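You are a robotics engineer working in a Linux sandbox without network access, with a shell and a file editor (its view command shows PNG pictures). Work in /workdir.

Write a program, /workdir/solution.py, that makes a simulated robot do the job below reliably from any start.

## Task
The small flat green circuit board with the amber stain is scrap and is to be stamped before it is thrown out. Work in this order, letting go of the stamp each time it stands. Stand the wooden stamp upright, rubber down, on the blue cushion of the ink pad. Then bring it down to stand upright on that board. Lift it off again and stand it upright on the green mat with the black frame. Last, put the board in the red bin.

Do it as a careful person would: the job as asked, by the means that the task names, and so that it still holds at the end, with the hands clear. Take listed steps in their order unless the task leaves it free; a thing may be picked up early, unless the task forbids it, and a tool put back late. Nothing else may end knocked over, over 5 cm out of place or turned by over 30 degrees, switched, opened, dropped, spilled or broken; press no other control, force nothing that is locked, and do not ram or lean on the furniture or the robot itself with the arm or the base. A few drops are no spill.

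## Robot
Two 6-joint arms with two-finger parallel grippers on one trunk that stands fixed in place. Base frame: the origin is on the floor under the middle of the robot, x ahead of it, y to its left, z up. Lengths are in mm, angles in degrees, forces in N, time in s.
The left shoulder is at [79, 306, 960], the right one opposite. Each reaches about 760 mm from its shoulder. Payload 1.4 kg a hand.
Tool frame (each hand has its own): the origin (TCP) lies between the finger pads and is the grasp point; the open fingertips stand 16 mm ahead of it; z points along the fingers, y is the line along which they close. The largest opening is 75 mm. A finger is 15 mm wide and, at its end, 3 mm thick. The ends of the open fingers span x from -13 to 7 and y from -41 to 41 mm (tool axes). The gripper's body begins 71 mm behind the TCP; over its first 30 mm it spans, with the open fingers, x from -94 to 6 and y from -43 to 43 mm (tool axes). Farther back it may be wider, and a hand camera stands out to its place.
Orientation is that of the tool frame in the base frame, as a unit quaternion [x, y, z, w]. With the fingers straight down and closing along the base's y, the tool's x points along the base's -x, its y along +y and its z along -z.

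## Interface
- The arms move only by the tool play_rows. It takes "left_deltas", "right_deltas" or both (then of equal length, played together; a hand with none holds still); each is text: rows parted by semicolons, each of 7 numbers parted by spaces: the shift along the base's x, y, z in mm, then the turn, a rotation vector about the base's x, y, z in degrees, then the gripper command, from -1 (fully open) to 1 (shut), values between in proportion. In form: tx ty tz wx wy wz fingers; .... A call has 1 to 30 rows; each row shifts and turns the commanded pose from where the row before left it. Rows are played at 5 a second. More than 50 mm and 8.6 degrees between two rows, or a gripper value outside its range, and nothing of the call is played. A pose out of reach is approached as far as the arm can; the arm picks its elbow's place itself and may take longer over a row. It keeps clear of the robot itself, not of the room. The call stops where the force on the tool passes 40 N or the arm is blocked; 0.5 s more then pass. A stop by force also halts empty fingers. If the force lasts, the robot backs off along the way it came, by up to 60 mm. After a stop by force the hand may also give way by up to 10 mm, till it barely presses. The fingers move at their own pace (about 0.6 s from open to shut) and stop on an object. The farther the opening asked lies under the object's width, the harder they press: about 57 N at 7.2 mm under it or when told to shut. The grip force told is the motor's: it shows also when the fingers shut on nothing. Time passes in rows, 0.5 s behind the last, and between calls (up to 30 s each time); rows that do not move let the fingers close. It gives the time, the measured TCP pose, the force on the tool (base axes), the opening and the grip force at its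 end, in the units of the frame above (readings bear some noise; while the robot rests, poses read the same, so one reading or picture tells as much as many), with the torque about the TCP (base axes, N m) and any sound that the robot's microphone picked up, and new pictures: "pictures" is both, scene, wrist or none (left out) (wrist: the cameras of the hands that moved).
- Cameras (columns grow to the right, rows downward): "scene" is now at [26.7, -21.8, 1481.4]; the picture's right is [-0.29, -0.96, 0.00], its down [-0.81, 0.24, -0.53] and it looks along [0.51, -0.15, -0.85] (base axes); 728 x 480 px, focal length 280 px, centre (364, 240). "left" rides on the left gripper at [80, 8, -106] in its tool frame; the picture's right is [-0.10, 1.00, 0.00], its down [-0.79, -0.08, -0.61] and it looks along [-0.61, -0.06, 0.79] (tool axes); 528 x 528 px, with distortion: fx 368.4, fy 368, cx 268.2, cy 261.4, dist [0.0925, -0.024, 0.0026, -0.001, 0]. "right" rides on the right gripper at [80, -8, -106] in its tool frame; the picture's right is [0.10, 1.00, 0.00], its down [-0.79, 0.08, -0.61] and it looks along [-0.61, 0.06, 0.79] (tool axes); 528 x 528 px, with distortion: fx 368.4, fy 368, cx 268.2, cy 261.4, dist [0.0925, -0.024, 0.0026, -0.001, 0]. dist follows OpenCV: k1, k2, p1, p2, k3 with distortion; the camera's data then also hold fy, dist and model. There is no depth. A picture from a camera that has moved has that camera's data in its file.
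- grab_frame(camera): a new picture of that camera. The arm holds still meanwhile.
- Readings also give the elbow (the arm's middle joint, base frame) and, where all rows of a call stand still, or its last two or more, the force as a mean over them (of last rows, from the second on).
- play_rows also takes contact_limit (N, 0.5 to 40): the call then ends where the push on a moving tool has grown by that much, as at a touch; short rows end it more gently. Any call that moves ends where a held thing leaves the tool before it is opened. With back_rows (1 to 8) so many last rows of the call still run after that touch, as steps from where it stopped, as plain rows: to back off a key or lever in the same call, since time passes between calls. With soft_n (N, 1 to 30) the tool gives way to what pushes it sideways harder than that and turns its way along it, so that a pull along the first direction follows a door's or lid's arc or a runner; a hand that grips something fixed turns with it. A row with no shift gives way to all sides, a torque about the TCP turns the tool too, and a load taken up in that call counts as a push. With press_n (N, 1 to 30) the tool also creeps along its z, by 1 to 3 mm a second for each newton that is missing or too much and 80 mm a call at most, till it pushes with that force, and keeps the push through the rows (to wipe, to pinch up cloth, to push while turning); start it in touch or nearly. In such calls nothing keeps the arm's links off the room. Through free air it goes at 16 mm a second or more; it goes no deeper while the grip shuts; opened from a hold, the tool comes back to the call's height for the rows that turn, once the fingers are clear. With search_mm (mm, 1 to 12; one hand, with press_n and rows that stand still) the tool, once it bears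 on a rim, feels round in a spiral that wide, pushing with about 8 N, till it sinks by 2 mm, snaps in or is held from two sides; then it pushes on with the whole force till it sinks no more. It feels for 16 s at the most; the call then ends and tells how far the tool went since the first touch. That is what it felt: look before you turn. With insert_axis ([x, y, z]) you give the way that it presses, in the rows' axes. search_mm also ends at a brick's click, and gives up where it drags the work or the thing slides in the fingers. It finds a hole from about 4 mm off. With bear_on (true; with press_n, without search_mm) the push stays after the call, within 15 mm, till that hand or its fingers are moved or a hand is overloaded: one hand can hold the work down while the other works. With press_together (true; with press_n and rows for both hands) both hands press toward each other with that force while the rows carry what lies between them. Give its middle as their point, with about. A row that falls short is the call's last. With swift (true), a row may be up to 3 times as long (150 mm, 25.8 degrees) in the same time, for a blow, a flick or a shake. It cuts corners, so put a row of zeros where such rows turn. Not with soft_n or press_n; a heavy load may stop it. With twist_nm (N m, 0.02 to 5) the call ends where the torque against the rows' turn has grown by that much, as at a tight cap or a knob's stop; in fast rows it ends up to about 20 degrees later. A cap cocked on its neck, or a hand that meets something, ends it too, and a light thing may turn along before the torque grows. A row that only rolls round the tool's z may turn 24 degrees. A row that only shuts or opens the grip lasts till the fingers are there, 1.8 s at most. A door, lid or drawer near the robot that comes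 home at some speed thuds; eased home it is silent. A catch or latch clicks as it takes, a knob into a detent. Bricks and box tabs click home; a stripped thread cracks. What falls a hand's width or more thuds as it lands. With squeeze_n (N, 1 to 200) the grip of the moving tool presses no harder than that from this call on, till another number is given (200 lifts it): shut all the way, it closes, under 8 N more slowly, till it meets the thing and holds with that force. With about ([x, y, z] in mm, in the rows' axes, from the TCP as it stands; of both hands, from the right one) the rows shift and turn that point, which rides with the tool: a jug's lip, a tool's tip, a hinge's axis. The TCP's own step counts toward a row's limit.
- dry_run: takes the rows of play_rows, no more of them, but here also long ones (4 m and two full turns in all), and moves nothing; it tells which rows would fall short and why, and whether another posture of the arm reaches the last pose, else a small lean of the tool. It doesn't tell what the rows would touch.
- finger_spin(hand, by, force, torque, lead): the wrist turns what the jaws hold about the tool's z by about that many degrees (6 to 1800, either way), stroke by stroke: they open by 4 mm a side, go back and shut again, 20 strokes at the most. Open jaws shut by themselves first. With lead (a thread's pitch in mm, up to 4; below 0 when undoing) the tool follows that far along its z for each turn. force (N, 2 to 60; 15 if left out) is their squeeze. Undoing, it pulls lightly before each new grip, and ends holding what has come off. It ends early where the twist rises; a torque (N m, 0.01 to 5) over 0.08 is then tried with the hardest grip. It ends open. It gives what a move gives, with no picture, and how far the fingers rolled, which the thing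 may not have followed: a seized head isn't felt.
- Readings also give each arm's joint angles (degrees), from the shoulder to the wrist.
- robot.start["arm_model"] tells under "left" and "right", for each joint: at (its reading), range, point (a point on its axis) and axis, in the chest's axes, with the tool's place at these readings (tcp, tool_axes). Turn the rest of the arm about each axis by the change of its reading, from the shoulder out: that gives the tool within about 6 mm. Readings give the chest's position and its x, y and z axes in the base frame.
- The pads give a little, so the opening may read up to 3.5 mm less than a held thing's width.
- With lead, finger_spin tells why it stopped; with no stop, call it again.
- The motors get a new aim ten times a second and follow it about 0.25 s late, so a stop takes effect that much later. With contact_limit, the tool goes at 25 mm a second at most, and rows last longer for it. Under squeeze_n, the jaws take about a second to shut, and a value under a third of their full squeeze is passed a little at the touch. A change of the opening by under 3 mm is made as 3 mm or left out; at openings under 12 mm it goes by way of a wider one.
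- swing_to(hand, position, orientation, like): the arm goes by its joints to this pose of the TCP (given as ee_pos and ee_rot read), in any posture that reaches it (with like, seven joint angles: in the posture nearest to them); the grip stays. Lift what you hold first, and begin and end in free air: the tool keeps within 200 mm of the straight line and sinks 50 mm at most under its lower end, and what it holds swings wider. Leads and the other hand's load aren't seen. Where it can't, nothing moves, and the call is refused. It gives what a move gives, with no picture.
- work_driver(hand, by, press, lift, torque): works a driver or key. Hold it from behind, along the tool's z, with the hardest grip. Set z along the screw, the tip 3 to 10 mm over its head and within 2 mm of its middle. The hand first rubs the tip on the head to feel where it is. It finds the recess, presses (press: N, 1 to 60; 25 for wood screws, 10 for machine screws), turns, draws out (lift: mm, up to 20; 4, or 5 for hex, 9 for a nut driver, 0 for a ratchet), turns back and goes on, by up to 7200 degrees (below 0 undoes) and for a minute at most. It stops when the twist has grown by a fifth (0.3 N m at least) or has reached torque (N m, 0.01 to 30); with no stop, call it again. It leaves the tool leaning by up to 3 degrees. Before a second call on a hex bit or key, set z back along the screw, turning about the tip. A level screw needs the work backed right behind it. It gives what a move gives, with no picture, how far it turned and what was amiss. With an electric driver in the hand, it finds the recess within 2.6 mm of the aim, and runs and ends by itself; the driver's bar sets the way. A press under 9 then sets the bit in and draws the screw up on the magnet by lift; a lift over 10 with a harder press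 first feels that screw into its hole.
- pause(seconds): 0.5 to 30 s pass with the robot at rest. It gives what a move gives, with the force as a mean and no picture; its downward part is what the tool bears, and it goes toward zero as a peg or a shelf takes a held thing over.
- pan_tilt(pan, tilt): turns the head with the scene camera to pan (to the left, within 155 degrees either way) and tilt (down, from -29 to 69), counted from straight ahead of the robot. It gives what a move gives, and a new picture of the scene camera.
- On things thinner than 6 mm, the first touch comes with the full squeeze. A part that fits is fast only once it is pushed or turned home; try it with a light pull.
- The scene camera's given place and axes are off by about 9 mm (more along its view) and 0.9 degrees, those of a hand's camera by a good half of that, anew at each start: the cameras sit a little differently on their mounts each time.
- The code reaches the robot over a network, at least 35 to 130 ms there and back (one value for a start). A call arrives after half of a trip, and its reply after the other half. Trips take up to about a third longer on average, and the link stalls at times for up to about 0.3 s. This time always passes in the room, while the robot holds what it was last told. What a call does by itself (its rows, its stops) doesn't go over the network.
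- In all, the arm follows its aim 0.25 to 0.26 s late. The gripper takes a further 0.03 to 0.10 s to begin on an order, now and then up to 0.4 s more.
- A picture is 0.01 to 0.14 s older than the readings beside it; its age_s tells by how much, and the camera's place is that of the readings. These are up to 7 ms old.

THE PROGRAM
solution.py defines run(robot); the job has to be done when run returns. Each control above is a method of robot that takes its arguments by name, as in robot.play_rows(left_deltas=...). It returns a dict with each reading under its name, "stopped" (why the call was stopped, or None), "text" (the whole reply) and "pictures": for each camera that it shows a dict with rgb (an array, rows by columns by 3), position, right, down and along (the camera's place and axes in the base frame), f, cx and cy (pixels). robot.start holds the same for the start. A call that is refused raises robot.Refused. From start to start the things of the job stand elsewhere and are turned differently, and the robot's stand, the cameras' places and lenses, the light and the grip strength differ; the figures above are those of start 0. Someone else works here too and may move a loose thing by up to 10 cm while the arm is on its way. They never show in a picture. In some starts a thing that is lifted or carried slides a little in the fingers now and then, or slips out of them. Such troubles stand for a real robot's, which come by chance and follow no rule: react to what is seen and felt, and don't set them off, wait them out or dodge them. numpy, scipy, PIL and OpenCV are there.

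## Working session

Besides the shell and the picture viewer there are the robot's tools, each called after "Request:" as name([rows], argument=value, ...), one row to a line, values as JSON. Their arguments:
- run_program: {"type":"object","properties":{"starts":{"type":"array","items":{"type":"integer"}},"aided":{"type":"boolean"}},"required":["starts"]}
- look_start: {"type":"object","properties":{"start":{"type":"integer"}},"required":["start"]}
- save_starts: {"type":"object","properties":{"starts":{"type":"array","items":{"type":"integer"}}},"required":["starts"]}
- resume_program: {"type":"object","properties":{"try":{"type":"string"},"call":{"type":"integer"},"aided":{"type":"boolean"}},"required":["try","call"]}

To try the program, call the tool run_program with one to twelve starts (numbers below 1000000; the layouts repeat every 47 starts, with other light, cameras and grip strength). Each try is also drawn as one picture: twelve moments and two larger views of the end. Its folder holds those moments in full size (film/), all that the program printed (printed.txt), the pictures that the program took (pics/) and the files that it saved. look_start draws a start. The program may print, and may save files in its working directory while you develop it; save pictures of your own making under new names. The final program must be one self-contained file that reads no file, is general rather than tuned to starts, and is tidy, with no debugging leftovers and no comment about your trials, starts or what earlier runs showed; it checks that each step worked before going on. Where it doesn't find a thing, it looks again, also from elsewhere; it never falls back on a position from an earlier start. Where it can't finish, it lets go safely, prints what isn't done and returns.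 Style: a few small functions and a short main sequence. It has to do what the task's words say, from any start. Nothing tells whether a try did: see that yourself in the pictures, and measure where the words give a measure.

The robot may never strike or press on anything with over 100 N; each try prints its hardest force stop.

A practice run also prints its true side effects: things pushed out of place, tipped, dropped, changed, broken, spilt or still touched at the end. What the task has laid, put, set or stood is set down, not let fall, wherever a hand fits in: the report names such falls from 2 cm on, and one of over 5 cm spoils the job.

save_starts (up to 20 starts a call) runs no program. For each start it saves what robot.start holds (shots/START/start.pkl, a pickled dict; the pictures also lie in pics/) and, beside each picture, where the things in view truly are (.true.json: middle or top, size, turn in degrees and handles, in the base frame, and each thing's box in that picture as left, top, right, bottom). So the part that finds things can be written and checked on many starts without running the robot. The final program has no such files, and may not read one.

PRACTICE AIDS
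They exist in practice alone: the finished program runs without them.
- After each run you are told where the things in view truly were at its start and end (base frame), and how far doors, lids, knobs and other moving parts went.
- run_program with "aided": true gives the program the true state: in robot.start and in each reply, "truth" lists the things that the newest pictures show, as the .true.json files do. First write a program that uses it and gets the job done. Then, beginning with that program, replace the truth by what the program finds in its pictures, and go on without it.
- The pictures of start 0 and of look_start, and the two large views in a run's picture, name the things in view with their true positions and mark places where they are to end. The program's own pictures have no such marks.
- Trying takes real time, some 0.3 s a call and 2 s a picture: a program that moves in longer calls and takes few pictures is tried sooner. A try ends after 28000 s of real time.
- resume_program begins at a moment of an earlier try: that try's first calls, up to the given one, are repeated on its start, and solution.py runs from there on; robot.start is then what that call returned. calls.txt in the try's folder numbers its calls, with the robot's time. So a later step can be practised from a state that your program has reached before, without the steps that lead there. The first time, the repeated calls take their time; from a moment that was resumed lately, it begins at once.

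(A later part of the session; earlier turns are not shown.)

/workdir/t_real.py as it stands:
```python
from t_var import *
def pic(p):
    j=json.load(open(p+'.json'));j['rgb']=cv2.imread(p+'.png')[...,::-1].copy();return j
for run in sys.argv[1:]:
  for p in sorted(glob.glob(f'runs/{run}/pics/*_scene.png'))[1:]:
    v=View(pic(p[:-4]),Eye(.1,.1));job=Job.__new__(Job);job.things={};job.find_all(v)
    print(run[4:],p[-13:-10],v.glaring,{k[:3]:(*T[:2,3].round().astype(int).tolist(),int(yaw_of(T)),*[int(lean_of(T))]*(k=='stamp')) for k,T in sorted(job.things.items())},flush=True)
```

Request:
run_program(starts=[4011,4012,4013,4014,4015,4017,4018,4019,4020,4021])

```text
start 4011: the program ran to its end; ended at 327 s after 206 calls; force stops 0; side effects: none; picture: runs/060_start4011/film.png
truly, at the start (base frame, mm): rubber stamp middle [489.0, 159.0, 924.0], turned 149.0 degrees; ink pad top [538.0, 75.0, 899.0], turned 180.0 degrees; freshly soldered board middle [392.0, -53.0, 887.0], turned -97.0 degrees; cleaning jig middle [690.0, -150.0, 889.0], turned -90.0 degrees; red reject bin middle [492.0, -477.0, 907.0], turned 59.0 degrees; route card middle [620.0, 300.0, 886.0], turned -90.0 degrees; grey screw dish middle [660.0, -380.0, 892.0], turned -90.0 degrees; hexagon socket middle [655.0, -481.0, 916.0], turned to 0.0 degrees (shut 0.0, open 360.0); driver spindle middle [655.0, -505.0, 916.0], slid to -0.0 (shut 0.0, open 8.0); ink pad middle [538.0, 39.0, 893.0], turned 180.0 degrees; amber standoff driver middle [673.0, -620.0, 913.0], turned -180.0 degrees
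truly, at the end (base frame, mm): rubber stamp middle [697.0, -142.0, 927.0], turned 89.0 degrees; ink pad top [538.0, 75.0, 899.0], turned 180.0 degrees; freshly soldered board middle [491.0, -493.0, 924.0], turned -124.0 degrees; cleaning jig middle [690.0, -150.0, 889.0], turned -90.0 degrees; red reject bin top [501.0, -481.0, 888.0], turned 56.0 degrees; red reject bin middle [502.0, -480.0, 907.0], turned 56.0 degrees
truly, parts that move: hexagon socket turns from 0 (shut) to 360 (open) degrees: 0 at the start, 0 to 0 on the way, 0 at the end; driver spindle slides from 0 (shut) to 8 (open) mm: -0 at the start, -0 to -0 on the way, -0 at the end; conveyor main switch turns from -45 (shut) to 45 (open) degrees: 45 at the start, 45 to 45 on the way, 45 at the end; green send button slides from 0 (shut) to 4 (open) mm: -0 at the start, -0 to -0 on the way, -0 at the end; red stop button slides from 0 (shut) to 4 (open) mm: -0 at the start, -0 to -0 on the way, -0 at the end; blue return button slides from 0 (shut) to 4 (open) mm: -0 at the start, -0 to -0 on the way, -0 at the end; feed rate dial turns from -45 (shut) to 45 (open) degrees: -45 at the start, -45 to -45 on the way, -45 at the end; bowl feeder switch turns from -12 (shut) to 12 (open) degrees: -12 at the start, -12 to -12 on the way, -12 at the end
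Done.

start 4012: the program ran to its end; ended at 318 s after 216 calls; force stops 0; side effects: none; picture: runs/060_start4012/film.png
truly, at the start (base frame, mm): rubber stamp middle [493.0, 205.0, 924.0], turned 8.0 degrees; ink pad top [373.0, 60.0, 899.0], turned -113.0 degrees; freshly soldered board middle [479.0, -188.0, 887.0], turned -89.0 degrees; cleaning jig middle [690.0, -200.0, 889.0], turned -90.0 degrees; red reject bin middle [411.0, -501.0, 907.0], turned 175.0 degrees; ink pad middle [406.0, 46.0, 893.0], turned -113.0 degrees; route card middle [620.0, 250.0, 886.0], turned -90.0 degrees; antistatic brush middle [577.0, 30.0, 902.0], turned -80.0 degrees; grey screw dish middle [660.0, -430.0, 892.0], turned -90.0 degrees; hexagon socket middle [655.0, -531.0, 916.0], turned to 0.0 degrees (shut 0.0, open 360.0); driver spindle middle [655.0, -555.0, 916.0], slid to -0.0 (shut 0.0, open 8.0)
truly, at the end (base frame, mm): rubber stamp middle [700.0, -193.0, 927.0], turned 90.0 degrees; ink pad top [373.0, 60.0, 899.0], turned -113.0 degrees; freshly soldered board middle [420.0, -504.0, 924.0], turned 174.0 degrees; cleaning jig middle [690.0, -200.0, 889.0], turned -90.0 degrees; red reject bin middle [421.0, -509.0, 907.0], turned 173.0 degrees
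truly, parts that move: hexagon socket turns from 0 (shut) to 360 (open) degrees: 0 at the start, 0 to 0 on the way, 0 at the end; driver spindle slides from 0 (shut) to 8 (open) mm: -0 at the start, -0 to -0 on the way, -0 at the end; conveyor main switch turns from -45 (shut) to 45 (open) degrees: 45 at the start, 45 to 45 on the way, 45 at the end; red stop button slides from 0 (shut) to 4 (open) mm: -0 at the start, -0 to -0 on the way, -0 at the end; blue return button slides from 0 (shut) to 4 (open) mm: -0 at the start, -0 to -0 on the way, -0 at the end; green send button slides from 0 (shut) to 4 (open) mm: -0 at the start, -0 to -0 on the way, -0 at the end; bowl feeder switch turns from -12 (shut) to 12 (open) degrees: -12 at the start, -12 to -12 on the way, -12 at the end; feed rate dial turns from -45 (shut) to 45 (open) degrees: -45 at the start, -45 to -45 on the way, -45 at the end
Done.

start 4013: the program ran to its end; ended at 369 s after 232 calls; force stops 0; side effects: none; picture: runs/060_start4013/film.png
truly, at the start (base frame, mm): rubber stamp middle [501.0, 381.0, 924.0], turned 108.0 degrees; ink pad top [426.0, 242.0, 899.0], turned 107.0 degrees; freshly soldered board middle [392.0, -9.0, 887.0], turned 80.0 degrees; cleaning jig middle [690.0, -100.0, 889.0], turned -90.0 degrees; red reject bin top [495.0, -326.0, 888.0], turned -66.0 degrees; ink pad middle [391.0, 232.0, 893.0], turned 107.0 degrees; red reject bin middle [496.0, -327.0, 907.0], turned -66.0 degrees; route card middle [620.0, 350.0, 886.0], turned -90.0 degrees; hexagon socket middle [655.0, -431.0, 916.0], turned to 0.0 degrees (shut 0.0, open 360.0); grey screw dish middle [660.0, -330.0, 892.0], turned -90.0 degrees; driver spindle middle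 [655.0, -455.0, 916.0], slid to -0.0 (shut 0.0, open 8.0); antistatic brush middle [640.0, 221.0, 902.0], turned -80.0 degrees; amber standoff driver middle [673.0, -570.0, 913.0], turned -180.0 degrees
truly, at the end (base frame, mm): rubber stamp middle [702.0, -96.0, 927.0], turned 89.0 degrees; ink pad top [426.0, 242.0, 899.0], turned 107.0 degrees; freshly soldered board middle [506.0, -310.0, 923.0], turned 111.0 degrees; cleaning jig middle [690.0, -100.0, 889.0], turned -90.0 degrees; ink pad middle [391.0, 232.0, 893.0], turned 107.0 degrees; red reject bin middle [513.0, -327.0, 907.0], turned -69.0 degrees
truly, parts that move: hexagon socket turns from 0 (shut) to 360 (open) degrees: 0 at the start, 0 to 0 on the way, 0 at the end; driver spindle slides from 0 (shut) to 8 (open) mm: -0 at the start, -0 to -0 on the way, -0 at the end; blue return button slides from 0 (shut) to 4 (open) mm: -0 at the start, -0 to -0 on the way, -0 at the end; conveyor main switch turns from -45 (shut) to 45 (open) degrees: 45 at the start, 45 to 45 on the way, 45 at the end; red stop button slides from 0 (shut) to 4 (open) mm: -0 at the start, -0 to -0 on the way, -0 at the end; green send button slides from 0 (shut) to 4 (open) mm: -0 at the start, -0 to -0 on the way, -0 at the end; feed rate dial turns from -45 (shut) to 45 (open) degrees: -45 at the start, -45 to -45 on the way, -45 at the end; bowl feeder switch turns from -12 (shut) to 12 (open) degrees: -12 at the start, -12 to -12 on the way, -12 at the end
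Setback: the board is not where it was.
Done.

start 4014: the program ran to its end; ended at 317 s after 224 calls; force stops 0; side effects: none; picture: runs/060_start4014/film.png
truly, at the start (base frame, mm): rubber stamp middle [371.0, 218.0, 924.0], turned -77.0 degrees; ink pad top [420.0, 84.0, 899.0], turned 95.0 degrees; freshly soldered board middle [465.0, -94.0, 887.0], turned 167.0 degrees; cleaning jig middle [690.0, -200.0, 889.0], turned -90.0 degrees; red reject bin top [402.0, -330.0, 888.0], turned 122.0 degrees; red reject bin middle [401.0, -329.0, 907.0], turned 122.0 degrees; ink pad middle [384.0, 81.0, 893.0], turned 95.0 degrees; route card middle [620.0, 250.0, 886.0], turned -90.0 degrees; antistatic brush middle [640.0, 104.0, 902.0], turned -80.0 degrees; steel screw middle [637.0, -409.0, 891.0], turned -53.0 degrees; hexagon socket middle [655.0, -531.0, 916.0], turned to 0.0 degrees (shut 0.0, open 360.0); driver spindle middle [655.0, -555.0, 916.0], slid to -0.0 (shut 0.0, open 8.0); steel screw middle [658.0, -409.0, 891.0], turned -29.0 degrees; grey screw dish middle [660.0, -430.0, 892.0], turned -90.0 degrees
truly, at the end (base frame, mm): rubber stamp middle [703.0, -190.0, 927.0], turned 0.0 degrees; ink pad top [420.0, 84.0, 899.0], turned 95.0 degrees; freshly soldered board middle [413.0, -334.0, 924.0], turned 124.0 degrees; cleaning jig middle [690.0, -200.0, 889.0], turned -90.0 degrees; red reject bin middle [418.0, -331.0, 907.0], turned 126.0 degrees
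truly, parts that move: hexagon socket turns from 0 (shut) to 360 (open) degrees: 0 at the start, 0 to 0 on the way, 0 at the end; driver spindle slides from 0 (shut) to 8 (open) mm: -0 at the start, -0 to -0 on the way, -0 at the end; conveyor main switch turns from -45 (shut) to 45 (open) degrees: 45 at the start, 45 to 45 on the way, 45 at the end; green send button slides from 0 (shut) to 4 (open) mm: -0 at the start, -0 to -0 on the way, -0 at the end; red stop button slides from 0 (shut) to 4 (open) mm: -0 at the start, -0 to -0 on the way, -0 at the end; feed rate dial turns from -45 (shut) to 45 (open) degrees: -45 at the start, -45 to -45 on the way, -45 at the end; blue return button slides from 0 (shut) to 4 (open) mm: -0 at the start, -0 to -0 on the way, -0 at the end; bowl feeder switch turns from -12 (shut) to 12 (open) degrees: -12 at the start, -12 to -12 on the way, -12 at the end
Done.

start 4015: the program ran to its end; ended at 321 s after 206 calls; force stops 0; side effects: none; picture: runs/060_start4015/film.png
truly, at the start (base frame, mm): rubber stamp middle [533.0, 341.0, 924.0], turned 140.0 degrees; ink pad top [427.0, 159.0, 899.0], turned -177.0 degrees; freshly soldered board middle [489.0, -25.0, 887.0], turned 176.0 degrees; cleaning jig middle [690.0, -100.0, 889.0], turned -90.0 degrees; red reject bin top [425.0, -261.0, 888.0], turned -100.0 degrees; ink pad middle [429.0, 123.0, 893.0], turned -177.0 degrees; red reject bin middle [425.0, -262.0, 907.0], turned -100.0 degrees; route card middle [620.0, 350.0, 886.0], turned -90.0 degrees; antistatic brush middle [640.0, 216.0, 902.0], turned -80.0 degrees; driver spindle middle [655.0, -455.0, 916.0], slid to -0.0 (shut 0.0, open 8.0); hexagon socket middle [655.0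, -431.0, 916.0], turned to 0.0 degrees (shut 0.0, open 360.0); steel screw middle [636.0, -345.0, 891.0], turned -41.0 degrees
truly, at the end (base frame, mm): rubber stamp middle [700.0, -99.0, 927.0], turned 176.0 degrees; ink pad top [427.0, 159.0, 899.0], turned -177.0 degrees; freshly soldered board middle [433.0, -250.0, 924.0], turned 82.0 degrees; cleaning jig middle [690.0, -100.0, 889.0], turned -90.0 degrees; red reject bin middle [432.0, -267.0, 907.0], turned -98.0 degrees
truly, parts that move: driver spindle slides from 0 (shut) to 8 (open) mm: -0 at the start, -0 to -0 on the way, -0 at the end; hexagon socket turns from 0 (shut) to 360 (open) degrees: 0 at the start, 0 to 0 on the way, 0 at the end; conveyor main switch turns from -45 (shut) to 45 (open) degrees: 45 at the start, 45 to 45 on the way, 45 at the end; blue return button slides from 0 (shut) to 4 (open) mm: -0 at the start, -0 to -0 on the way, -0 at the end; red stop button slides from 0 (shut) to 4 (open) mm: -0 at the start, -0 to -0 on the way, -0 at the end; green send button slides from 0 (shut) to 4 (open) mm: -0 at the start, -0 to -0 on the way, -0 at the end; bowl feeder switch turns from -12 (shut) to 12 (open) degrees: -12 at the start, -12 to -12 on the way, -12 at the end; feed rate dial turns from -45 (shut) to 45 (open) degrees: -45 at the start, -45 to -45 on the way, -45 at the end
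Done.

start 4017: the program ran to its end; ended at 335 s after 225 calls; force stops 0; side effects: none; picture: runs/060_start4017/film.png
truly, at the start (base frame, mm): rubber stamp middle [506.0, 328.0, 924.0], turned -35.0 degrees; ink pad top [497.0, 158.0, 899.0], turned 177.0 degrees; freshly soldered board middle [542.0, -75.0, 887.0], turned -74.0 degrees; cleaning jig middle [690.0, -100.0, 889.0], turned -90.0 degrees; red reject bin top [506.0, -295.0, 888.0], turned 53.0 degrees; red reject bin middle [507.0, -294.0, 907.0], turned 53.0 degrees; ink pad middle [495.0, 122.0, 893.0], turned 177.0 degrees; route card middle [620.0, 350.0, 886.0], turned -90.0 degrees; hexagon socket middle [655.0, -431.0, 916.0], turned to 0.0 degrees (shut 0.0, open 360.0); grey screw dish middle [660.0, -330.0, 892.0], turned -90.0 degrees; driver spindle middle [655.0, -455.0, 916.0], slid to -0.0 (shut 0.0, open 8.0); antistatic brush middle [640.0, 162.0, 902.0], turned -80.0 degrees; amber standoff driver middle [673.0, -570.0, 913.0], turned -180.0 degrees
truly, at the end (base frame, mm): rubber stamp middle [702.0, -90.0, 927.0], turned -88.0 degrees; ink pad top [497.0, 158.0, 899.0], turned 177.0 degrees; freshly soldered board middle [507.0, -293.0, 924.0], turned -125.0 degrees; cleaning jig middle [690.0, -100.0, 889.0], turned -90.0 degrees; red reject bin middle [508.0, -297.0, 907.0], turned 54.0 degrees
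truly, parts that move: hexagon socket turns from 0 (shut) to 360 (open) degrees: 0 at the start, 0 to 0 on the way, 0 at the end; driver spindle slides from 0 (shut) to 8 (open) mm: -0 at the start, -0 to -0 on the way, -0 at the end; conveyor main switch turns from -45 (shut) to 45 (open) degrees: 45 at the start, 45 to 45 on the way, 45 at the end; bowl feeder switch turns from -12 (shut) to 12 (open) degrees: -12 at the start, -12 to -12 on the way, -12 at the end; green send button slides from 0 (shut) to 4 (open) mm: -0 at the start, -0 to -0 on the way, -0 at the end; feed rate dial turns from -45 (shut) to 45 (open) degrees: -45 at the start, -45 to -45 on the way, -45 at the end; red stop button slides from 0 (shut) to 4 (open) mm: -0 at the start, -0 to -0 on the way, -0 at the end; blue return button slides from 0 (shut) to 4 (open) mm: -0 at the start, -0 to -0 on the way, -0 at the end
Done.

start 4018: the program ran to its end; ended at 323 s after 218 calls; force stops 0; side effects: none; picture: runs/060_start4018/film.png
truly, at the start (base frame, mm): rubber stamp middle [511.0, 280.0, 924.0], turned 134.0 degrees; ink pad top [367.0, 264.0, 899.0], turned -180.0 degrees; freshly soldered board middle [474.0, 19.0, 887.0], turned -90.0 degrees; cleaning jig middle [690.0, -150.0, 889.0], turned -90.0 degrees; red reject bin top [504.0, -351.0, 888.0], turned -123.0 degrees; ink pad middle [367.0, 228.0, 893.0], turned -180.0 degrees; red reject bin middle [503.0, -352.0, 907.0], turned -123.0 degrees; route card middle [620.0, 300.0, 886.0], turned -90.0 degrees; grey screw dish middle [660.0, -380.0, 892.0], turned -90.0 degrees; hexagon socket middle [655.0, -481.0, 916.0], turned to 0.0 degrees (shut 0.0, open 360.0); driver spindle middle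 [655.0, -505.0, 916.0], slid to -0.0 (shut 0.0, open 8.0); antistatic brush middle [640.0, 170.0, 902.0], turned -80.0 degrees; amber standoff driver middle [673.0, -620.0, 913.0], turned -180.0 degrees
truly, at the end (base frame, mm): rubber stamp middle [698.0, -132.0, 927.0], turned 87.0 degrees; ink pad top [367.0, 264.0, 899.0], turned -180.0 degrees; freshly soldered board middle [519.0, -341.0, 924.0], turned -125.0 degrees; cleaning jig middle [690.0, -150.0, 889.0], turned -90.0 degrees; red reject bin top [510.0, -356.0, 888.0], turned -125.0 degrees; red reject bin middle [509.0, -357.0, 907.0], turned -125.0 degrees; ink pad middle [367.0, 228.0, 893.0], turned -180.0 degrees
truly, parts that move: hexagon socket turns from 0 (shut) to 360 (open) degrees: 0 at the start, 0 to 0 on the way, 0 at the end; driver spindle slides from 0 (shut) to 8 (open) mm: -0 at the start, -0 to -0 on the way, -0 at the end; conveyor main switch turns from -45 (shut) to 45 (open) degrees: 45 at the start, 45 to 45 on the way, 45 at the end; blue return button slides from 0 (shut) to 4 (open) mm: -0 at the start, -0 to -0 on the way, -0 at the end; red stop button slides from 0 (shut) to 4 (open) mm: -0 at the start, -0 to -0 on the way, -0 at the end; green send button slides from 0 (shut) to 4 (open) mm: -0 at the start, -0 to -0 on the way, -0 at the end; feed rate dial turns from -45 (shut) to 45 (open) degrees: -45 at the start, -45 to -45 on the way, -45 at the end; bowl feeder switch turns from -12 (shut) to 12 (open) degrees: -12 at the start, -12 to -12 on the way, -12 at the end
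Done.

start 4019: the program ran to its end; ended at 321 s after 201 calls; force stops 0; side effects: none; picture: runs/060_start4019/film.png
truly, at the start (base frame, mm): rubber stamp middle [455.0, 190.0, 924.0], turned -15.0 degrees; ink pad top [407.0, 63.0, 899.0], turned -81.0 degrees; freshly soldered board middle [389.0, -116.0, 887.0], turned -25.0 degrees; cleaning jig middle [690.0, -100.0, 889.0], turned -90.0 degrees; red reject bin top [481.0, -411.0, 888.0], turned -178.0 degrees; red reject bin middle [480.0, -411.0, 907.0], turned -178.0 degrees; route card middle [620.0, 350.0, 886.0], turned -90.0 degrees; ink pad middle [443.0, 68.0, 893.0], turned -81.0 degrees; hexagon socket middle [655.0, -431.0, 916.0], turned to 0.0 degrees (shut 0.0, open 360.0); grey screw dish middle [660.0, -330.0, 892.0], turned -90.0 degrees; driver spindle middle [655.0, -455.0, 916.0], slid to -0.0 (shut 0.0, open 8.0); antistatic brush middle [576.0, 130.0, 902.0], turned -80.0 degrees; amber standoff driver middle [673.0, -570.0, 913.0], turned -180.0 degrees
truly, at the end (base frame, mm): rubber stamp middle [688.0, -101.0, 927.0], turned -87.0 degrees; ink pad top [407.0, 62.0, 899.0], turned -81.0 degrees; freshly soldered board middle [489.0, -411.0, 924.0], turned 3.0 degrees; cleaning jig middle [690.0, -100.0, 889.0], turned -90.0 degrees; red reject bin middle [490.0, -417.0, 907.0], turned -179.0 degrees
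truly, parts that move: hexagon socket turns from 0 (shut) to 360 (open) degrees: 0 at the start, 0 to 0 on the way, 0 at the end; driver spindle slides from 0 (shut) to 8 (open) mm: -0 at the start, -0 to -0 on the way, -0 at the end; conveyor main switch turns from -45 (shut) to 45 (open) degrees: 45 at the start, 45 to 45 on the way, 45 at the end; feed rate dial turns from -45 (shut) to 45 (open) degrees: -45 at the start, -45 to -45 on the way, -45 at the end; green send button slides from 0 (shut) to 4 (open) mm: -0 at the start, -0 to -0 on the way, -0 at the end; bowl feeder switch turns from -12 (shut) to 12 (open) degrees: -12 at the start, -12 to -12 on the way, -12 at the end; red stop button slides from 0 (shut) to 4 (open) mm: -0 at the start, -0 to -0 on the way, -0 at the end; blue return button slides from 0 (shut) to 4 (open) mm: -0 at the start, -0 to -0 on the way, -0 at the end
Done.

start 4020: the program ran to its end; ended at 343 s after 220 calls; force stops 0; side effects: none; picture: runs/060_start4020/film.png
truly, at the start (base frame, mm): rubber stamp middle [478.0, 342.0, 924.0], turned -169.0 degrees; ink pad top [474.0, 222.0, 899.0], turned -90.0 degrees; freshly soldered board middle [501.0, 24.0, 887.0], turned -47.0 degrees; cleaning jig middle [690.0, -100.0, 889.0], turned -90.0 degrees; red reject bin top [493.0, -216.0, 888.0], turned -52.0 degrees; red reject bin middle [494.0, -217.0, 907.0], turned -52.0 degrees; ink pad middle [510.0, 222.0, 893.0], turned -90.0 degrees; route card middle [620.0, 350.0, 886.0], turned -90.0 degrees; hexagon socket middle [655.0, -431.0, 916.0], turned to 0.0 degrees (shut 0.0, open 360.0); grey screw dish middle [660.0, -330.0, 892.0], turned -90.0 degrees; driver spindle middle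 [655.0, -455.0, 916.0], slid to -0.0 (shut 0.0, open 8.0); antistatic brush middle [640.0, 222.0, 902.0], turned -80.0 degrees; amber standoff driver middle [673.0, -570.0, 913.0], turned -180.0 degrees
truly, at the end (base frame, mm): rubber stamp middle [695.0, -89.0, 927.0], turned -81.0 degrees; ink pad top [474.0, 222.0, 899.0], turned -90.0 degrees; freshly soldered board middle [495.0, -198.0, 924.0], turned -54.0 degrees; cleaning jig middle [690.0, -100.0, 889.0], turned -90.0 degrees
truly, parts that move: hexagon socket turns from 0 (shut) to 360 (open) degrees: 0 at the start, 0 to 0 on the way, 0 at the end; driver spindle slides from 0 (shut) to 8 (open) mm: -0 at the start, -0 to -0 on the way, -0 at the end; feed rate dial turns from -45 (shut) to 45 (open) degrees: -45 at the start, -45 to -45 on the way, -45 at the end; bowl feeder switch turns from -12 (shut) to 12 (open) degrees: -12 at the start, -12 to -12 on the way, -12 at the end; conveyor main switch turns from -45 (shut) to 45 (open) degrees: 45 at the start, 45 to 45 on the way, 45 at the end; green send button slides from 0 (shut) to 4 (open) mm: -0 at the start, -0 to -0 on the way, -0 at the end; red stop button slides from 0 (shut) to 4 (open) mm: -0 at the start, -0 to -0 on the way, -0 at the end; blue return button slides from 0 (shut) to 4 (open) mm: -0 at the start, -0 to -0 on the way, -0 at the end
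Done.

start 4021: the program ran to its end; ended at 335 s after 216 calls; force stops 0; side effects: none; picture: runs/060_start4021/film.png
truly, at the start (base frame, mm): rubber stamp middle [431.0, 359.0, 924.0], turned -18.0 degrees; ink pad top [460.0, 132.0, 899.0], turned -88.0 degrees; freshly soldered board middle [470.0, -194.0, 887.0], turned -4.0 degrees; cleaning jig middle [690.0, -100.0, 889.0], turned -90.0 degrees; red reject bin top [469.0, -402.0, 888.0], turned 164.0 degrees; red reject bin middle [468.0, -402.0, 907.0], turned 164.0 degrees; ink pad middle [496.0, 133.0, 893.0], turned -88.0 degrees; route card middle [620.0, 350.0, 886.0], turned -90.0 degrees; hexagon socket middle [655.0, -431.0, 916.0], turned to 0.0 degrees (shut 0.0, open 360.0); driver spindle middle [655.0, -455.0, 916.0], slid to -0.0 (shut 0.0, open 8.0); grey screw dish middle [660.0, -330.0, 892.0], turned -90.0 degrees; antistatic brush middle [615.0, 130.0, 902.0], turned -80.0 degrees; amber standoff driver middle [673.0, -570.0, 913.0], turned -180.0 degrees
truly, at the end (base frame, mm): rubber stamp middle [690.0, -96.0, 927.0], turned 166.0 degrees; ink pad top [460.0, 132.0, 899.0], turned -88.0 degrees; freshly soldered board middle [486.0, -417.0, 924.0], turned -22.0 degrees; cleaning jig middle [690.0, -100.0, 889.0], turned -90.0 degrees; red reject bin middle [487.0, -420.0, 907.0], turned 159.0 degrees
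truly, parts that move: hexagon socket turns from 0 (shut) to 360 (open) degrees: 0 at the start, 0 to 0 on the way, 0 at the end; driver spindle slides from 0 (shut) to 8 (open) mm: -0 at the start, -0 to -0 on the way, -0 at the end; feed rate dial turns from -45 (shut) to 45 (open) degrees: -45 at the start, -45 to -45 on the way, -45 at the end; conveyor main switch turns from -45 (shut) to 45 (open) degrees: 45 at the start, 45 to 45 on the way, 45 at the end; bowl feeder switch turns from -12 (shut) to 12 (open) degrees: -12 at the start, -12 to -12 on the way, -12 at the end; green send button slides from 0 (shut) to 4 (open) mm: -0 at the start, -0 to -0 on the way, -0 at the end; red stop button slides from 0 (shut) to 4 (open) mm: -0 at the start, -0 to -0 on the way, -0 at the end; blue return button slides from 0 (shut) to 4 (open) mm: -0 at the start, -0 to -0 on the way, -0 at the end
Done.
```

```bash
cd /workdir && export OMP_NUM_THREADS=1 OPENBLAS_NUM_THREADS=1 && python t_check.py 060; python t_real.py 060_start4013 2>&1 | cut -c1-220 | head -30
```

```text
runs/060_start4011 ['bench', 'cushion 12', 'board 31', 'mat 33'] Done.
runs/060_start4012 ['bench', 'cushion 15', 'board 31', 'mat 31'] Done.
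runs/060_start4013 ['bench', 'cushion 15', 'board 32', 'mat 27'] Setback: the board is not where it was. | Done.
runs/060_start4014 ['bench', 'cushion 15', 'board 29', 'mat 9'] Done.
runs/060_start4015 ['bench', 'cushion 14', 'board 30', 'mat 13'] Done.
runs/060_start4017 ['bench', 'cushion 11', 'board 31', 'mat 24'] Done.
runs/060_start4018 ['bench', 'cushion 15', 'board 34', 'mat 32'] Done.
runs/060_start4019 ['bench', 'cushion 13', 'board 29', 'mat 29'] Done.
runs/060_start4020 ['bench', 'cushion 14', 'board 33', 'mat 31'] Done.
runs/060_start4021 ['bench', 'cushion 12', 'board 32', 'mat 17'] Done.
start4013 007 False {'bin': (504, -317, -65), 'boa': (406, -8, 79), 'cus': (438, 240, 106), 'mat': (701, -98, 89), 'sta': (514, 377, 106, 0)}
start4013 022 False {'bin': (504, -317, -65), 'boa': (406, -8, 79), 'cus': (438, 240, 106), 'mat': (701, -99, 89), 'sta': (514, 377, 106, 0)}
start4013 023 False {'bin': (504, -317, -65), 'boa': (406, -7, 79), 'cus': (438, 240, 106), 'mat': (701, -98, 89), 'sta': (514, 377, 106, 0)}
start4013 069 False {'bin': (504, -318, -65), 'boa': (406, -8, 79), 'cus': (438, 240, 106), 'mat': (701, -98, 89), 'sta': (439, 238, 105, 0)}
start4013 070 False {'bin': (504, -317, -65), 'boa': (406, -8, 79), 'cus': (438, 240, 106), 'mat': (701, -98, 89), 'sta': (439, 238, 105, 0)}
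start4013 106 False {'bin': (504, -318, -65), 'boa': (406, -8, 79), 'cus': (438, 240, 106), 'mat': (701, -98, 89), 'sta': (407, -12, 82, 0)}
start4013 107 False {'bin': (504, -318, -65), 'boa': (406, -8, 79), 'cus': (438, 240, 106), 'mat': (701, -98, 89), 'sta': (407, -12, 82, 0)}
start4013 152 False {'bin': (504, -317, -65), 'boa': (406, -8, 79), 'cus': (438, 240, 106), 'mat': (702, -98, 89), 'sta': (709, -94, 84, 0)}
start4013 153 False {'bin': (504, -318, -65), 'boa': (406, -8, 79), 'cus': (438, 240, 106), 'mat': (702, -98, 89), 'sta': (709, -94, 85, 0)}
start4013 154 False {'bin': (504, -317, -66), 'boa': (406, -8, 79), 'cus': (438, 240, 106), 'mat': (702, -99, 89), 'sta': (709, -94, 84, 0)}
start4013 174 False {'bin': (504, -318, -65), 'boa': (428, -55, 80), 'cus': (438, 240, 106), 'mat': (702, -98, 89), 'sta': (709, -93, 91, 0)}
start4013 175 False {'bin': (504, -317, -65), 'boa': (428, -55, 80), 'cus': (438, 240, 106), 'mat': (702, -99, 89), 'sta': (709, -94, 84, 0)}
start4013 232 False {'bin': (504, -317, -66), 'boa': (371, -176, 104), 'cus': (439, 240, 106), 'mat': (702, -98, 89), 'sta': (709, -94, 84, 0)}
start4013 238 False {'bin': (503, -317, -65), 'boa': (447, -215, 102), 'cus': (438, 240, 106), 'mat': (702, -98, 89), 'sta': (709, -94, 84, 0)}
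start4013 261 False {'bin': (523, -316, -69), 'boa': (545, -325, 58), 'cus': (438, 240, 106), 'mat': (702, -98, 89), 'sta': (709, -93, 84, 0)}
start4013 262 False {'bin': (523, -316, -69), 'boa': (545, -325, 58), 'cus': (438, 240, 106), 'mat': (702, -98, 89), 'sta': (709, -94, 84, 0)}
```

View /tmp/m.png

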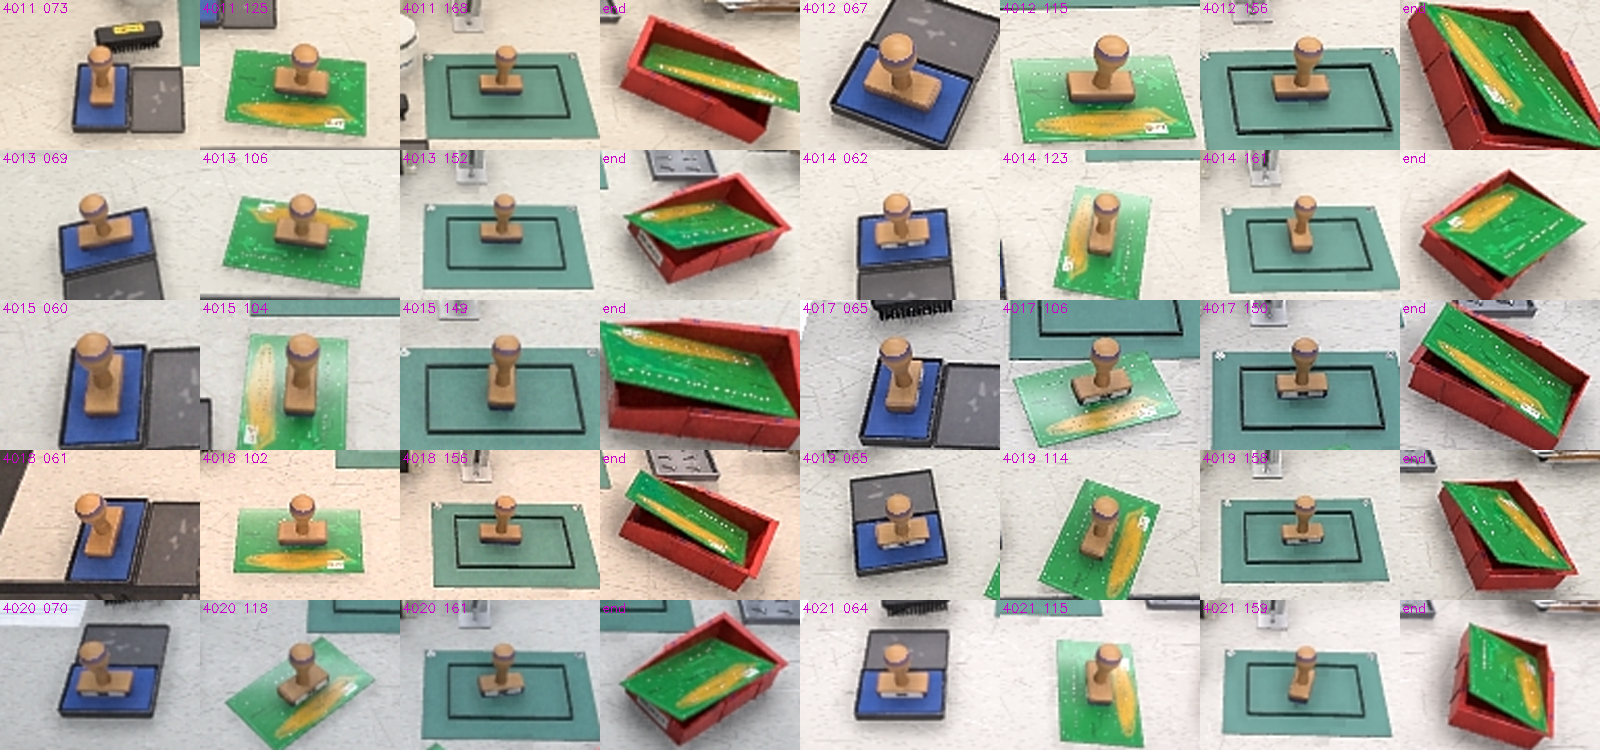

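```bash
cd /workdir && cat src/e_board.py
```

```text
# ---------------------------------------------------------------- the board

BOARD = box(range(-80, 81, 20), range(-50, 51, 25), (2.4,))
INSET = 16  # the grip lies this far inside both edges of a corner
FAR = 120  # from farther behind the bench's edge, the board is first slid only part of the way
PITCH = 26  # the hand points down by this much to pick the board up; that keeps the gripper off the robot's beam
TIPS = shift(-3, 0, -16)  # from a spot between the fingertips to the TCP
# The board is larger than the bin's floor. It goes in aslant, low corner first, into a corner at the bin's front (-1)
# or back (1): distance from the end wall and from the side wall, pitch and roll; on entering, and when seated.
SLANTS = {-1: ((24, 22, 20, 25), (3, 0, 16, 18.5)), 1: ((32, 22, 14.5, 31), (13, 0, 11.5, 24))}


def board_grips():
    """Ways to pinch a corner, as the corner's signs, the heading of the fingers and the hand's roll."""
    return [((sx, sy), np.degrees(np.arctan2(-sy * np.sin(a), -sx * np.cos(a))), roll)
            for sx, sy, a, roll in product((-1, 1), (-1, 1), np.radians(range(-10, 101, 10)), (-90, 90))]


def grip_spot(grip):
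    """The pinched spot in the board's frame, its x along the fingers."""
    (sx, sy), heading, _ = grip
    return shift(sx * (80 - INSET), sy * (50 - INSET), 3.2) @ turn(z=heading)


def scoop_poses(grip):
    """Tool poses in the board's frame: before the corner, with a finger under it, and with it raised and pinched."""
    spot, hand = grip_spot(grip), aim(0, 90 - PITCH) @ turn(z=grip[2])
    length = apply(inv(spot), BOARD)[:, 0].max()
    return spot @ shift([-45, 14, 14], 0, [18, 14, length * np.sin(np.radians(PITCH)) + 8]) @ hand


def held_board(grip):
    """The pinched board's pose in the tool frame."""
    return inv(grip_spot(grip) @ aim(0, 90) @ turn(z=grip[2]))


def bin_poses(corner, end):
    """Poses of a board held by this corner, in the bin's frame: over the bin, entered, and seated."""
    flip = -end * corner[0]
    side = -flip * corner[1]
    poses = [shift(end * (75.5 - dx), side * (47 - dy), 3) @ turn(y=end * pitch) @ turn(x=-side * roll)
             @ turn(z=90 - 90 * flip) @ shift(80 * corner[0], 50 * corner[1], -2.4)
             for dx, dy, pitch, roll in SLANTS[end]]
    return np.array([shift(z=60) @ poses[0], *poses])


def bin_risk(job, arm, frame, corner, held):
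    """The risk of putting the board in, toward either end of the bin."""
    tools = frame @ np.array([bin_poses(corner, end) for end in SLANTS]) @ inv(held)
    ease = np.minimum(arm.ease(tools).min(1), arm.ease(tools[:, -1] @ shift(z=-30)))
    return risk(ease, 5) + risk(job.ground.clearance(tools, GRIPPER).min(1) + 25, 8)


def scoop_risk(job, arm, boards, grip):
    """The risk of picking the board up with this grip, for each of the board's poses."""
    tools = boards[:, None] @ scoop_poses(grip)
    points = apply(tools[:, 1], HAND)
    gap = job.ground.edge - np.where(points[..., 2] < BENCH + 5, points[..., 0], 0).max(-1)
    room = job.ground.clearance(tools, GRIPPER).min(1)
    return risk(arm.ease(tools).min(1), 5) + risk(gap - 3, 4) + risk(room, 8) + job.staleness(tools[:, 1])


def plan_board(job, arm, board, slack):
    """The grip for picking the board up where it lies, or else (None, where to slide it to gain more than `slack`)."""
    edge = job.ground.edge
    x, dy, dyaw = grid(range(26, 48, 4), range(-150, 151, 30), range(-60, 61, 10))
    goals = shift(edge + x, board[1, 3] + dy, BENCH) @ turn(z=yaw_of(board) + dyaw)
    stops = shift(x=30 * (board[0, 3] > edge + FAR)) @ goals
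    sweep = np.array([[*nudged(board, np.outer(step(board, stop), np.linspace(0.25, 1, 7))), goal]
                      for stop, goal in zip(stops, goals)])
    bumps = np.mean([job.ground.clearance(sweep, [point]) < -9 for point in BOARD], (0, 2))
    slide = (risk(x - 20.0, 4) + abs(dy) / 600 + abs(dyaw) / 200 + 7 * bumps ** 0.5 + 10 * bumps
             + risk(0.5 * distance(goals, board) + 3 - abs(dyaw), 4))
    boards, grips = np.array([board, *goals]), board_grips()
    costs = np.array([scoop_risk(job, arm, boards, grip)
                      + bin_risk(job, arm, job.things['bin'], grip[0], held_board(grip)).min()
                      for grip in grips])
    best = (costs[:, 1:].min(0) + slide).argmin()
    if costs[:, 0].min() < min(costs[:, 1 + best].min() + slide[best] + slack, 1.5):
        return grips[costs[:, 0].argmin()], None
    if costs[:, 1 + best].min() > 2:
        raise Trouble('no grip takes the board to the bin')
    return None, stops[best]


def plan_slide(job, board, goal):
    """The arm, and its hand's pose in the board's frame, for sliding the board with both fingertips."""
    x, y, azimuth, tilt = grid((-25, 0, 25), (-15, 0, 15), range(-90, 91, 10), range(10, 36, 5))
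    hands = shift(x, y, 4) @ aim(azimuth - yaw_of(board), tilt) @ TIPS
    tools = nudged(board, np.outer(step(board, goal), np.linspace(0, 1, 5)))[:, None] @ hands
    on_board = ((80, 50) - abs(apply(hands, FINGERS[:4])[..., :2])).min((1, 2))
    on_bench = apply(tools, FINGERS[:4])[..., 0].min((0, 2)) - job.ground.edge
    cost = (risk(on_board, 4) + risk(on_bench - 5, 6) + risk(job.ground.clearance(tools, GRIPPER).min(0), 8)
            + tilt / 150 + np.hypot(x, y) / 80)
    costs = np.array([cost + risk(arm.ease(np.array([*tools, shift(z=45) @ tools[0]])).min(0), 5)
                      + 0.2 * (arm.name == 'left') for arm in job.arms])
    side, best = np.unravel_index(costs.argmin(), costs.shape)
    return job.arms[side], hands[best]


def slide_board(job, board, goal):
    """Presses both fingertips on the board and draws it to the goal. Gives the board's pose after that."""
    arm, hand = plan_slide(job, board, goal)
    job.park(but=arm)
    arm.travel(shift(z=45) @ board @ hand, job.ground)
    arm.settle(shift(z=30) @ board @ hand)
    seen = find(arm.look(), 'board', board)
    if not agree(seen, board, 35):
        raise Trouble('the board is not where it was')
    if distance(seen, board) > 12:
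        arm.settle(shift(z=25) @ seen @ hand)
    arm.touch_down(seen @ hand, 9)
    start = arm.pose()
    goal = shift(max(0, (seen - board)[0, 3]), (seen - board)[1, 3]) @ goal @ inv(seen) @ start
    for _ in range(6):
        miss = step(arm.pose(), goal) * (1, 1, 0, 0, 0, 1)
        if norm(miss[:2]) > 6 or abs(miss[0]) > 3:
            arm.follow(arm.line(nudged(arm.command, miss)), 14)
    arm.relax()
    moved = arm.pose() @ inv(start) @ board
    arm.move(shift(z=45) @ arm.pose())
    return shift(*moved[:2, 3], BENCH) @ turn(z=yaw_of(moved))


def measure_edge(job, arm):
    """Finds the board with the hand's camera and, once it lies near, the bench's edge in the same view."""
    for board, view in islice(job.sightings(arm, 'board'), 3):
        edges = front_edge(view, job.ground.edge + np.arange(-55, 75, 0.7), board[1, 3] + np.arange(-170, 170, 2))
        if len(edges) >= 8:
            job.ground.edge = np.median(edges)
        if len(edges) >= 8 or board[0, 3] > job.ground.edge + FAR:
            return


def bring_to_edge(job, arm):
    """Slides the board till a corner juts out over the bench's edge. Gives the grip for that corner."""
    for slack in (0.3, 0.3, 0.4, 0.6, 0.9, 1.5):
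        measure_edge(job, arm)
        board = job.things['board']
        grip, goal = plan_board(job, arm, board, slack)
        if grip is not None:
            return grip
        job.things['board'] = slide_board(job, board, goal)
    raise Trouble('the board does not come to the edge')


def board_past_arm(job, arm, guess, spread):
    """The board's pose as the head's camera shows it; the guess itself where the arm hides nearly all of it."""
    view = job.head_view()
    view.hidden |= view.draw([arm.forearm()], np.eye(4))
    return guess if view.hidden[view.draw(SHAPES['board'], guess)].mean() > 0.8 else track(view, 'board', guess, spread)


def board_in_hand(job, arm, held, gap):
    """The board's pose in the tool frame: it may have slid between the pads.

    `gap` is the shift from where the head's camera shows things nearby to where the arm finds them.
    """
    expected = inv(gap) @ arm.pose() @ held
    seen = board_past_arm(job, arm, expected, (25, 25, 5, 3, 3, 20))
    if not agree(seen, expected, 45, 45) or arm.width() > 8:
        raise Trouble('the board is not in the hand')
    slid = step(np.eye(4), inv(arm.pose()) @ gap @ seen @ inv(held))
    beyond_noise = 1 - 4 / max(4, norm(slid[[0, 2]]))
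    held = shift(*slid[:3] * (1, 0, 1) * beyond_noise) @ turn(y=slid[4]) @ held
    arm.load = apply(held, BOARD)
    return held


def scoop_board(job, arm, grip):
    """Brings a finger under the jutting corner, raises the corner to the slant of the hand and pinches it."""
    before, tools = job.things['board'], scoop_poses(grip)
    job.tried.append(before @ tools[1])
    _, front, under, raised = job.approach(arm, 'board', lambda _: np.array([shift(z=45) @ tools[0], *tools]))
    board = front @ inv(tools[0])
    job.ground.edge += board[0, 3] - before[0, 3]
    arm.settle(front)
    seen = board_past_arm(job, arm, before, (25, 25, 0.5, 0.2, 0.2, 8))
    if not agree(board, before, 50, 15) or not agree(seen, board, 45, 15):
        raise Trouble('the board is not where it was')
    way = [arm.command]
    arm.settle(under, 12)
    way.append(arm.command)
    rise = arm.line(nudged(arm.eye.read(raised), arm.bias))[20::20]
    arm.play(rise, np.linspace(OPEN, 0, len(rise)))
    arm.grip(0)
    arm.way_back = [arm.command, *way[::-1]]
    arm.move(shift(z=45) @ raised, 15)
    return board_in_hand(job, arm, held_board(grip), shift(*(board - seen)[:2, 3]))


def seat_board(job, arm, corner, held):
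    """Brings the board over the bin by sight, lowers it by feel, slides it home, lets go and backs out."""
    def tools(frame):
        return bin_poses(corner, list(SLANTS)[bin_risk(job, arm, frame, corner, held).argmin()]) @ inv(held)

    over, entered, seated = job.approach(arm, 'bin', tools)
    arm.settle(shift(z=-20) @ over)
    height = arm.touch_down(entered, 5)
    arm.move(shift(z=height + 7) @ seated, 8)
    arm.touch_down(shift(z=height - 8) @ seated, 5)
    arm.relax()
    arm.grip(16)
    arm.move(arm.pose() @ shift(z=-60), 10)


def board_in_bin(job):
    """Whether the head's camera shows the board's green amid the red of the bin."""
    job.park()
    view = job.head_view()
    around = 'bin' in job.things and view.draw(SHAPES['bin'], job.things['bin'], 25)
    red, green = view.coloured('bin') & around, view.coloured('board') & around
    if red.sum() < 40:
        return False
    inside = solid('bin', red)[1] > 0
    return (green & inside).sum() > max(0.15 * inside.sum(), 0.4 * green.sum())


def bin_board(job):
    """Gets the board off the bench by way of the bench's edge, and puts it in the bin."""
    arm = job.arms[1]
    if board_in_bin(job):
        return
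    job.survey('board', 'bin')
    if not arm.calibrated:
        job.calibrate(arm)
    next(job.sightings(arm, 'bin'))
    grip = bring_to_edge(job, arm)
    held = scoop_board(job, arm, grip)
    seat_board(job, arm, grip[0], held)
    if not board_in_bin(job):
        raise Trouble('the board is not in the bin')
```

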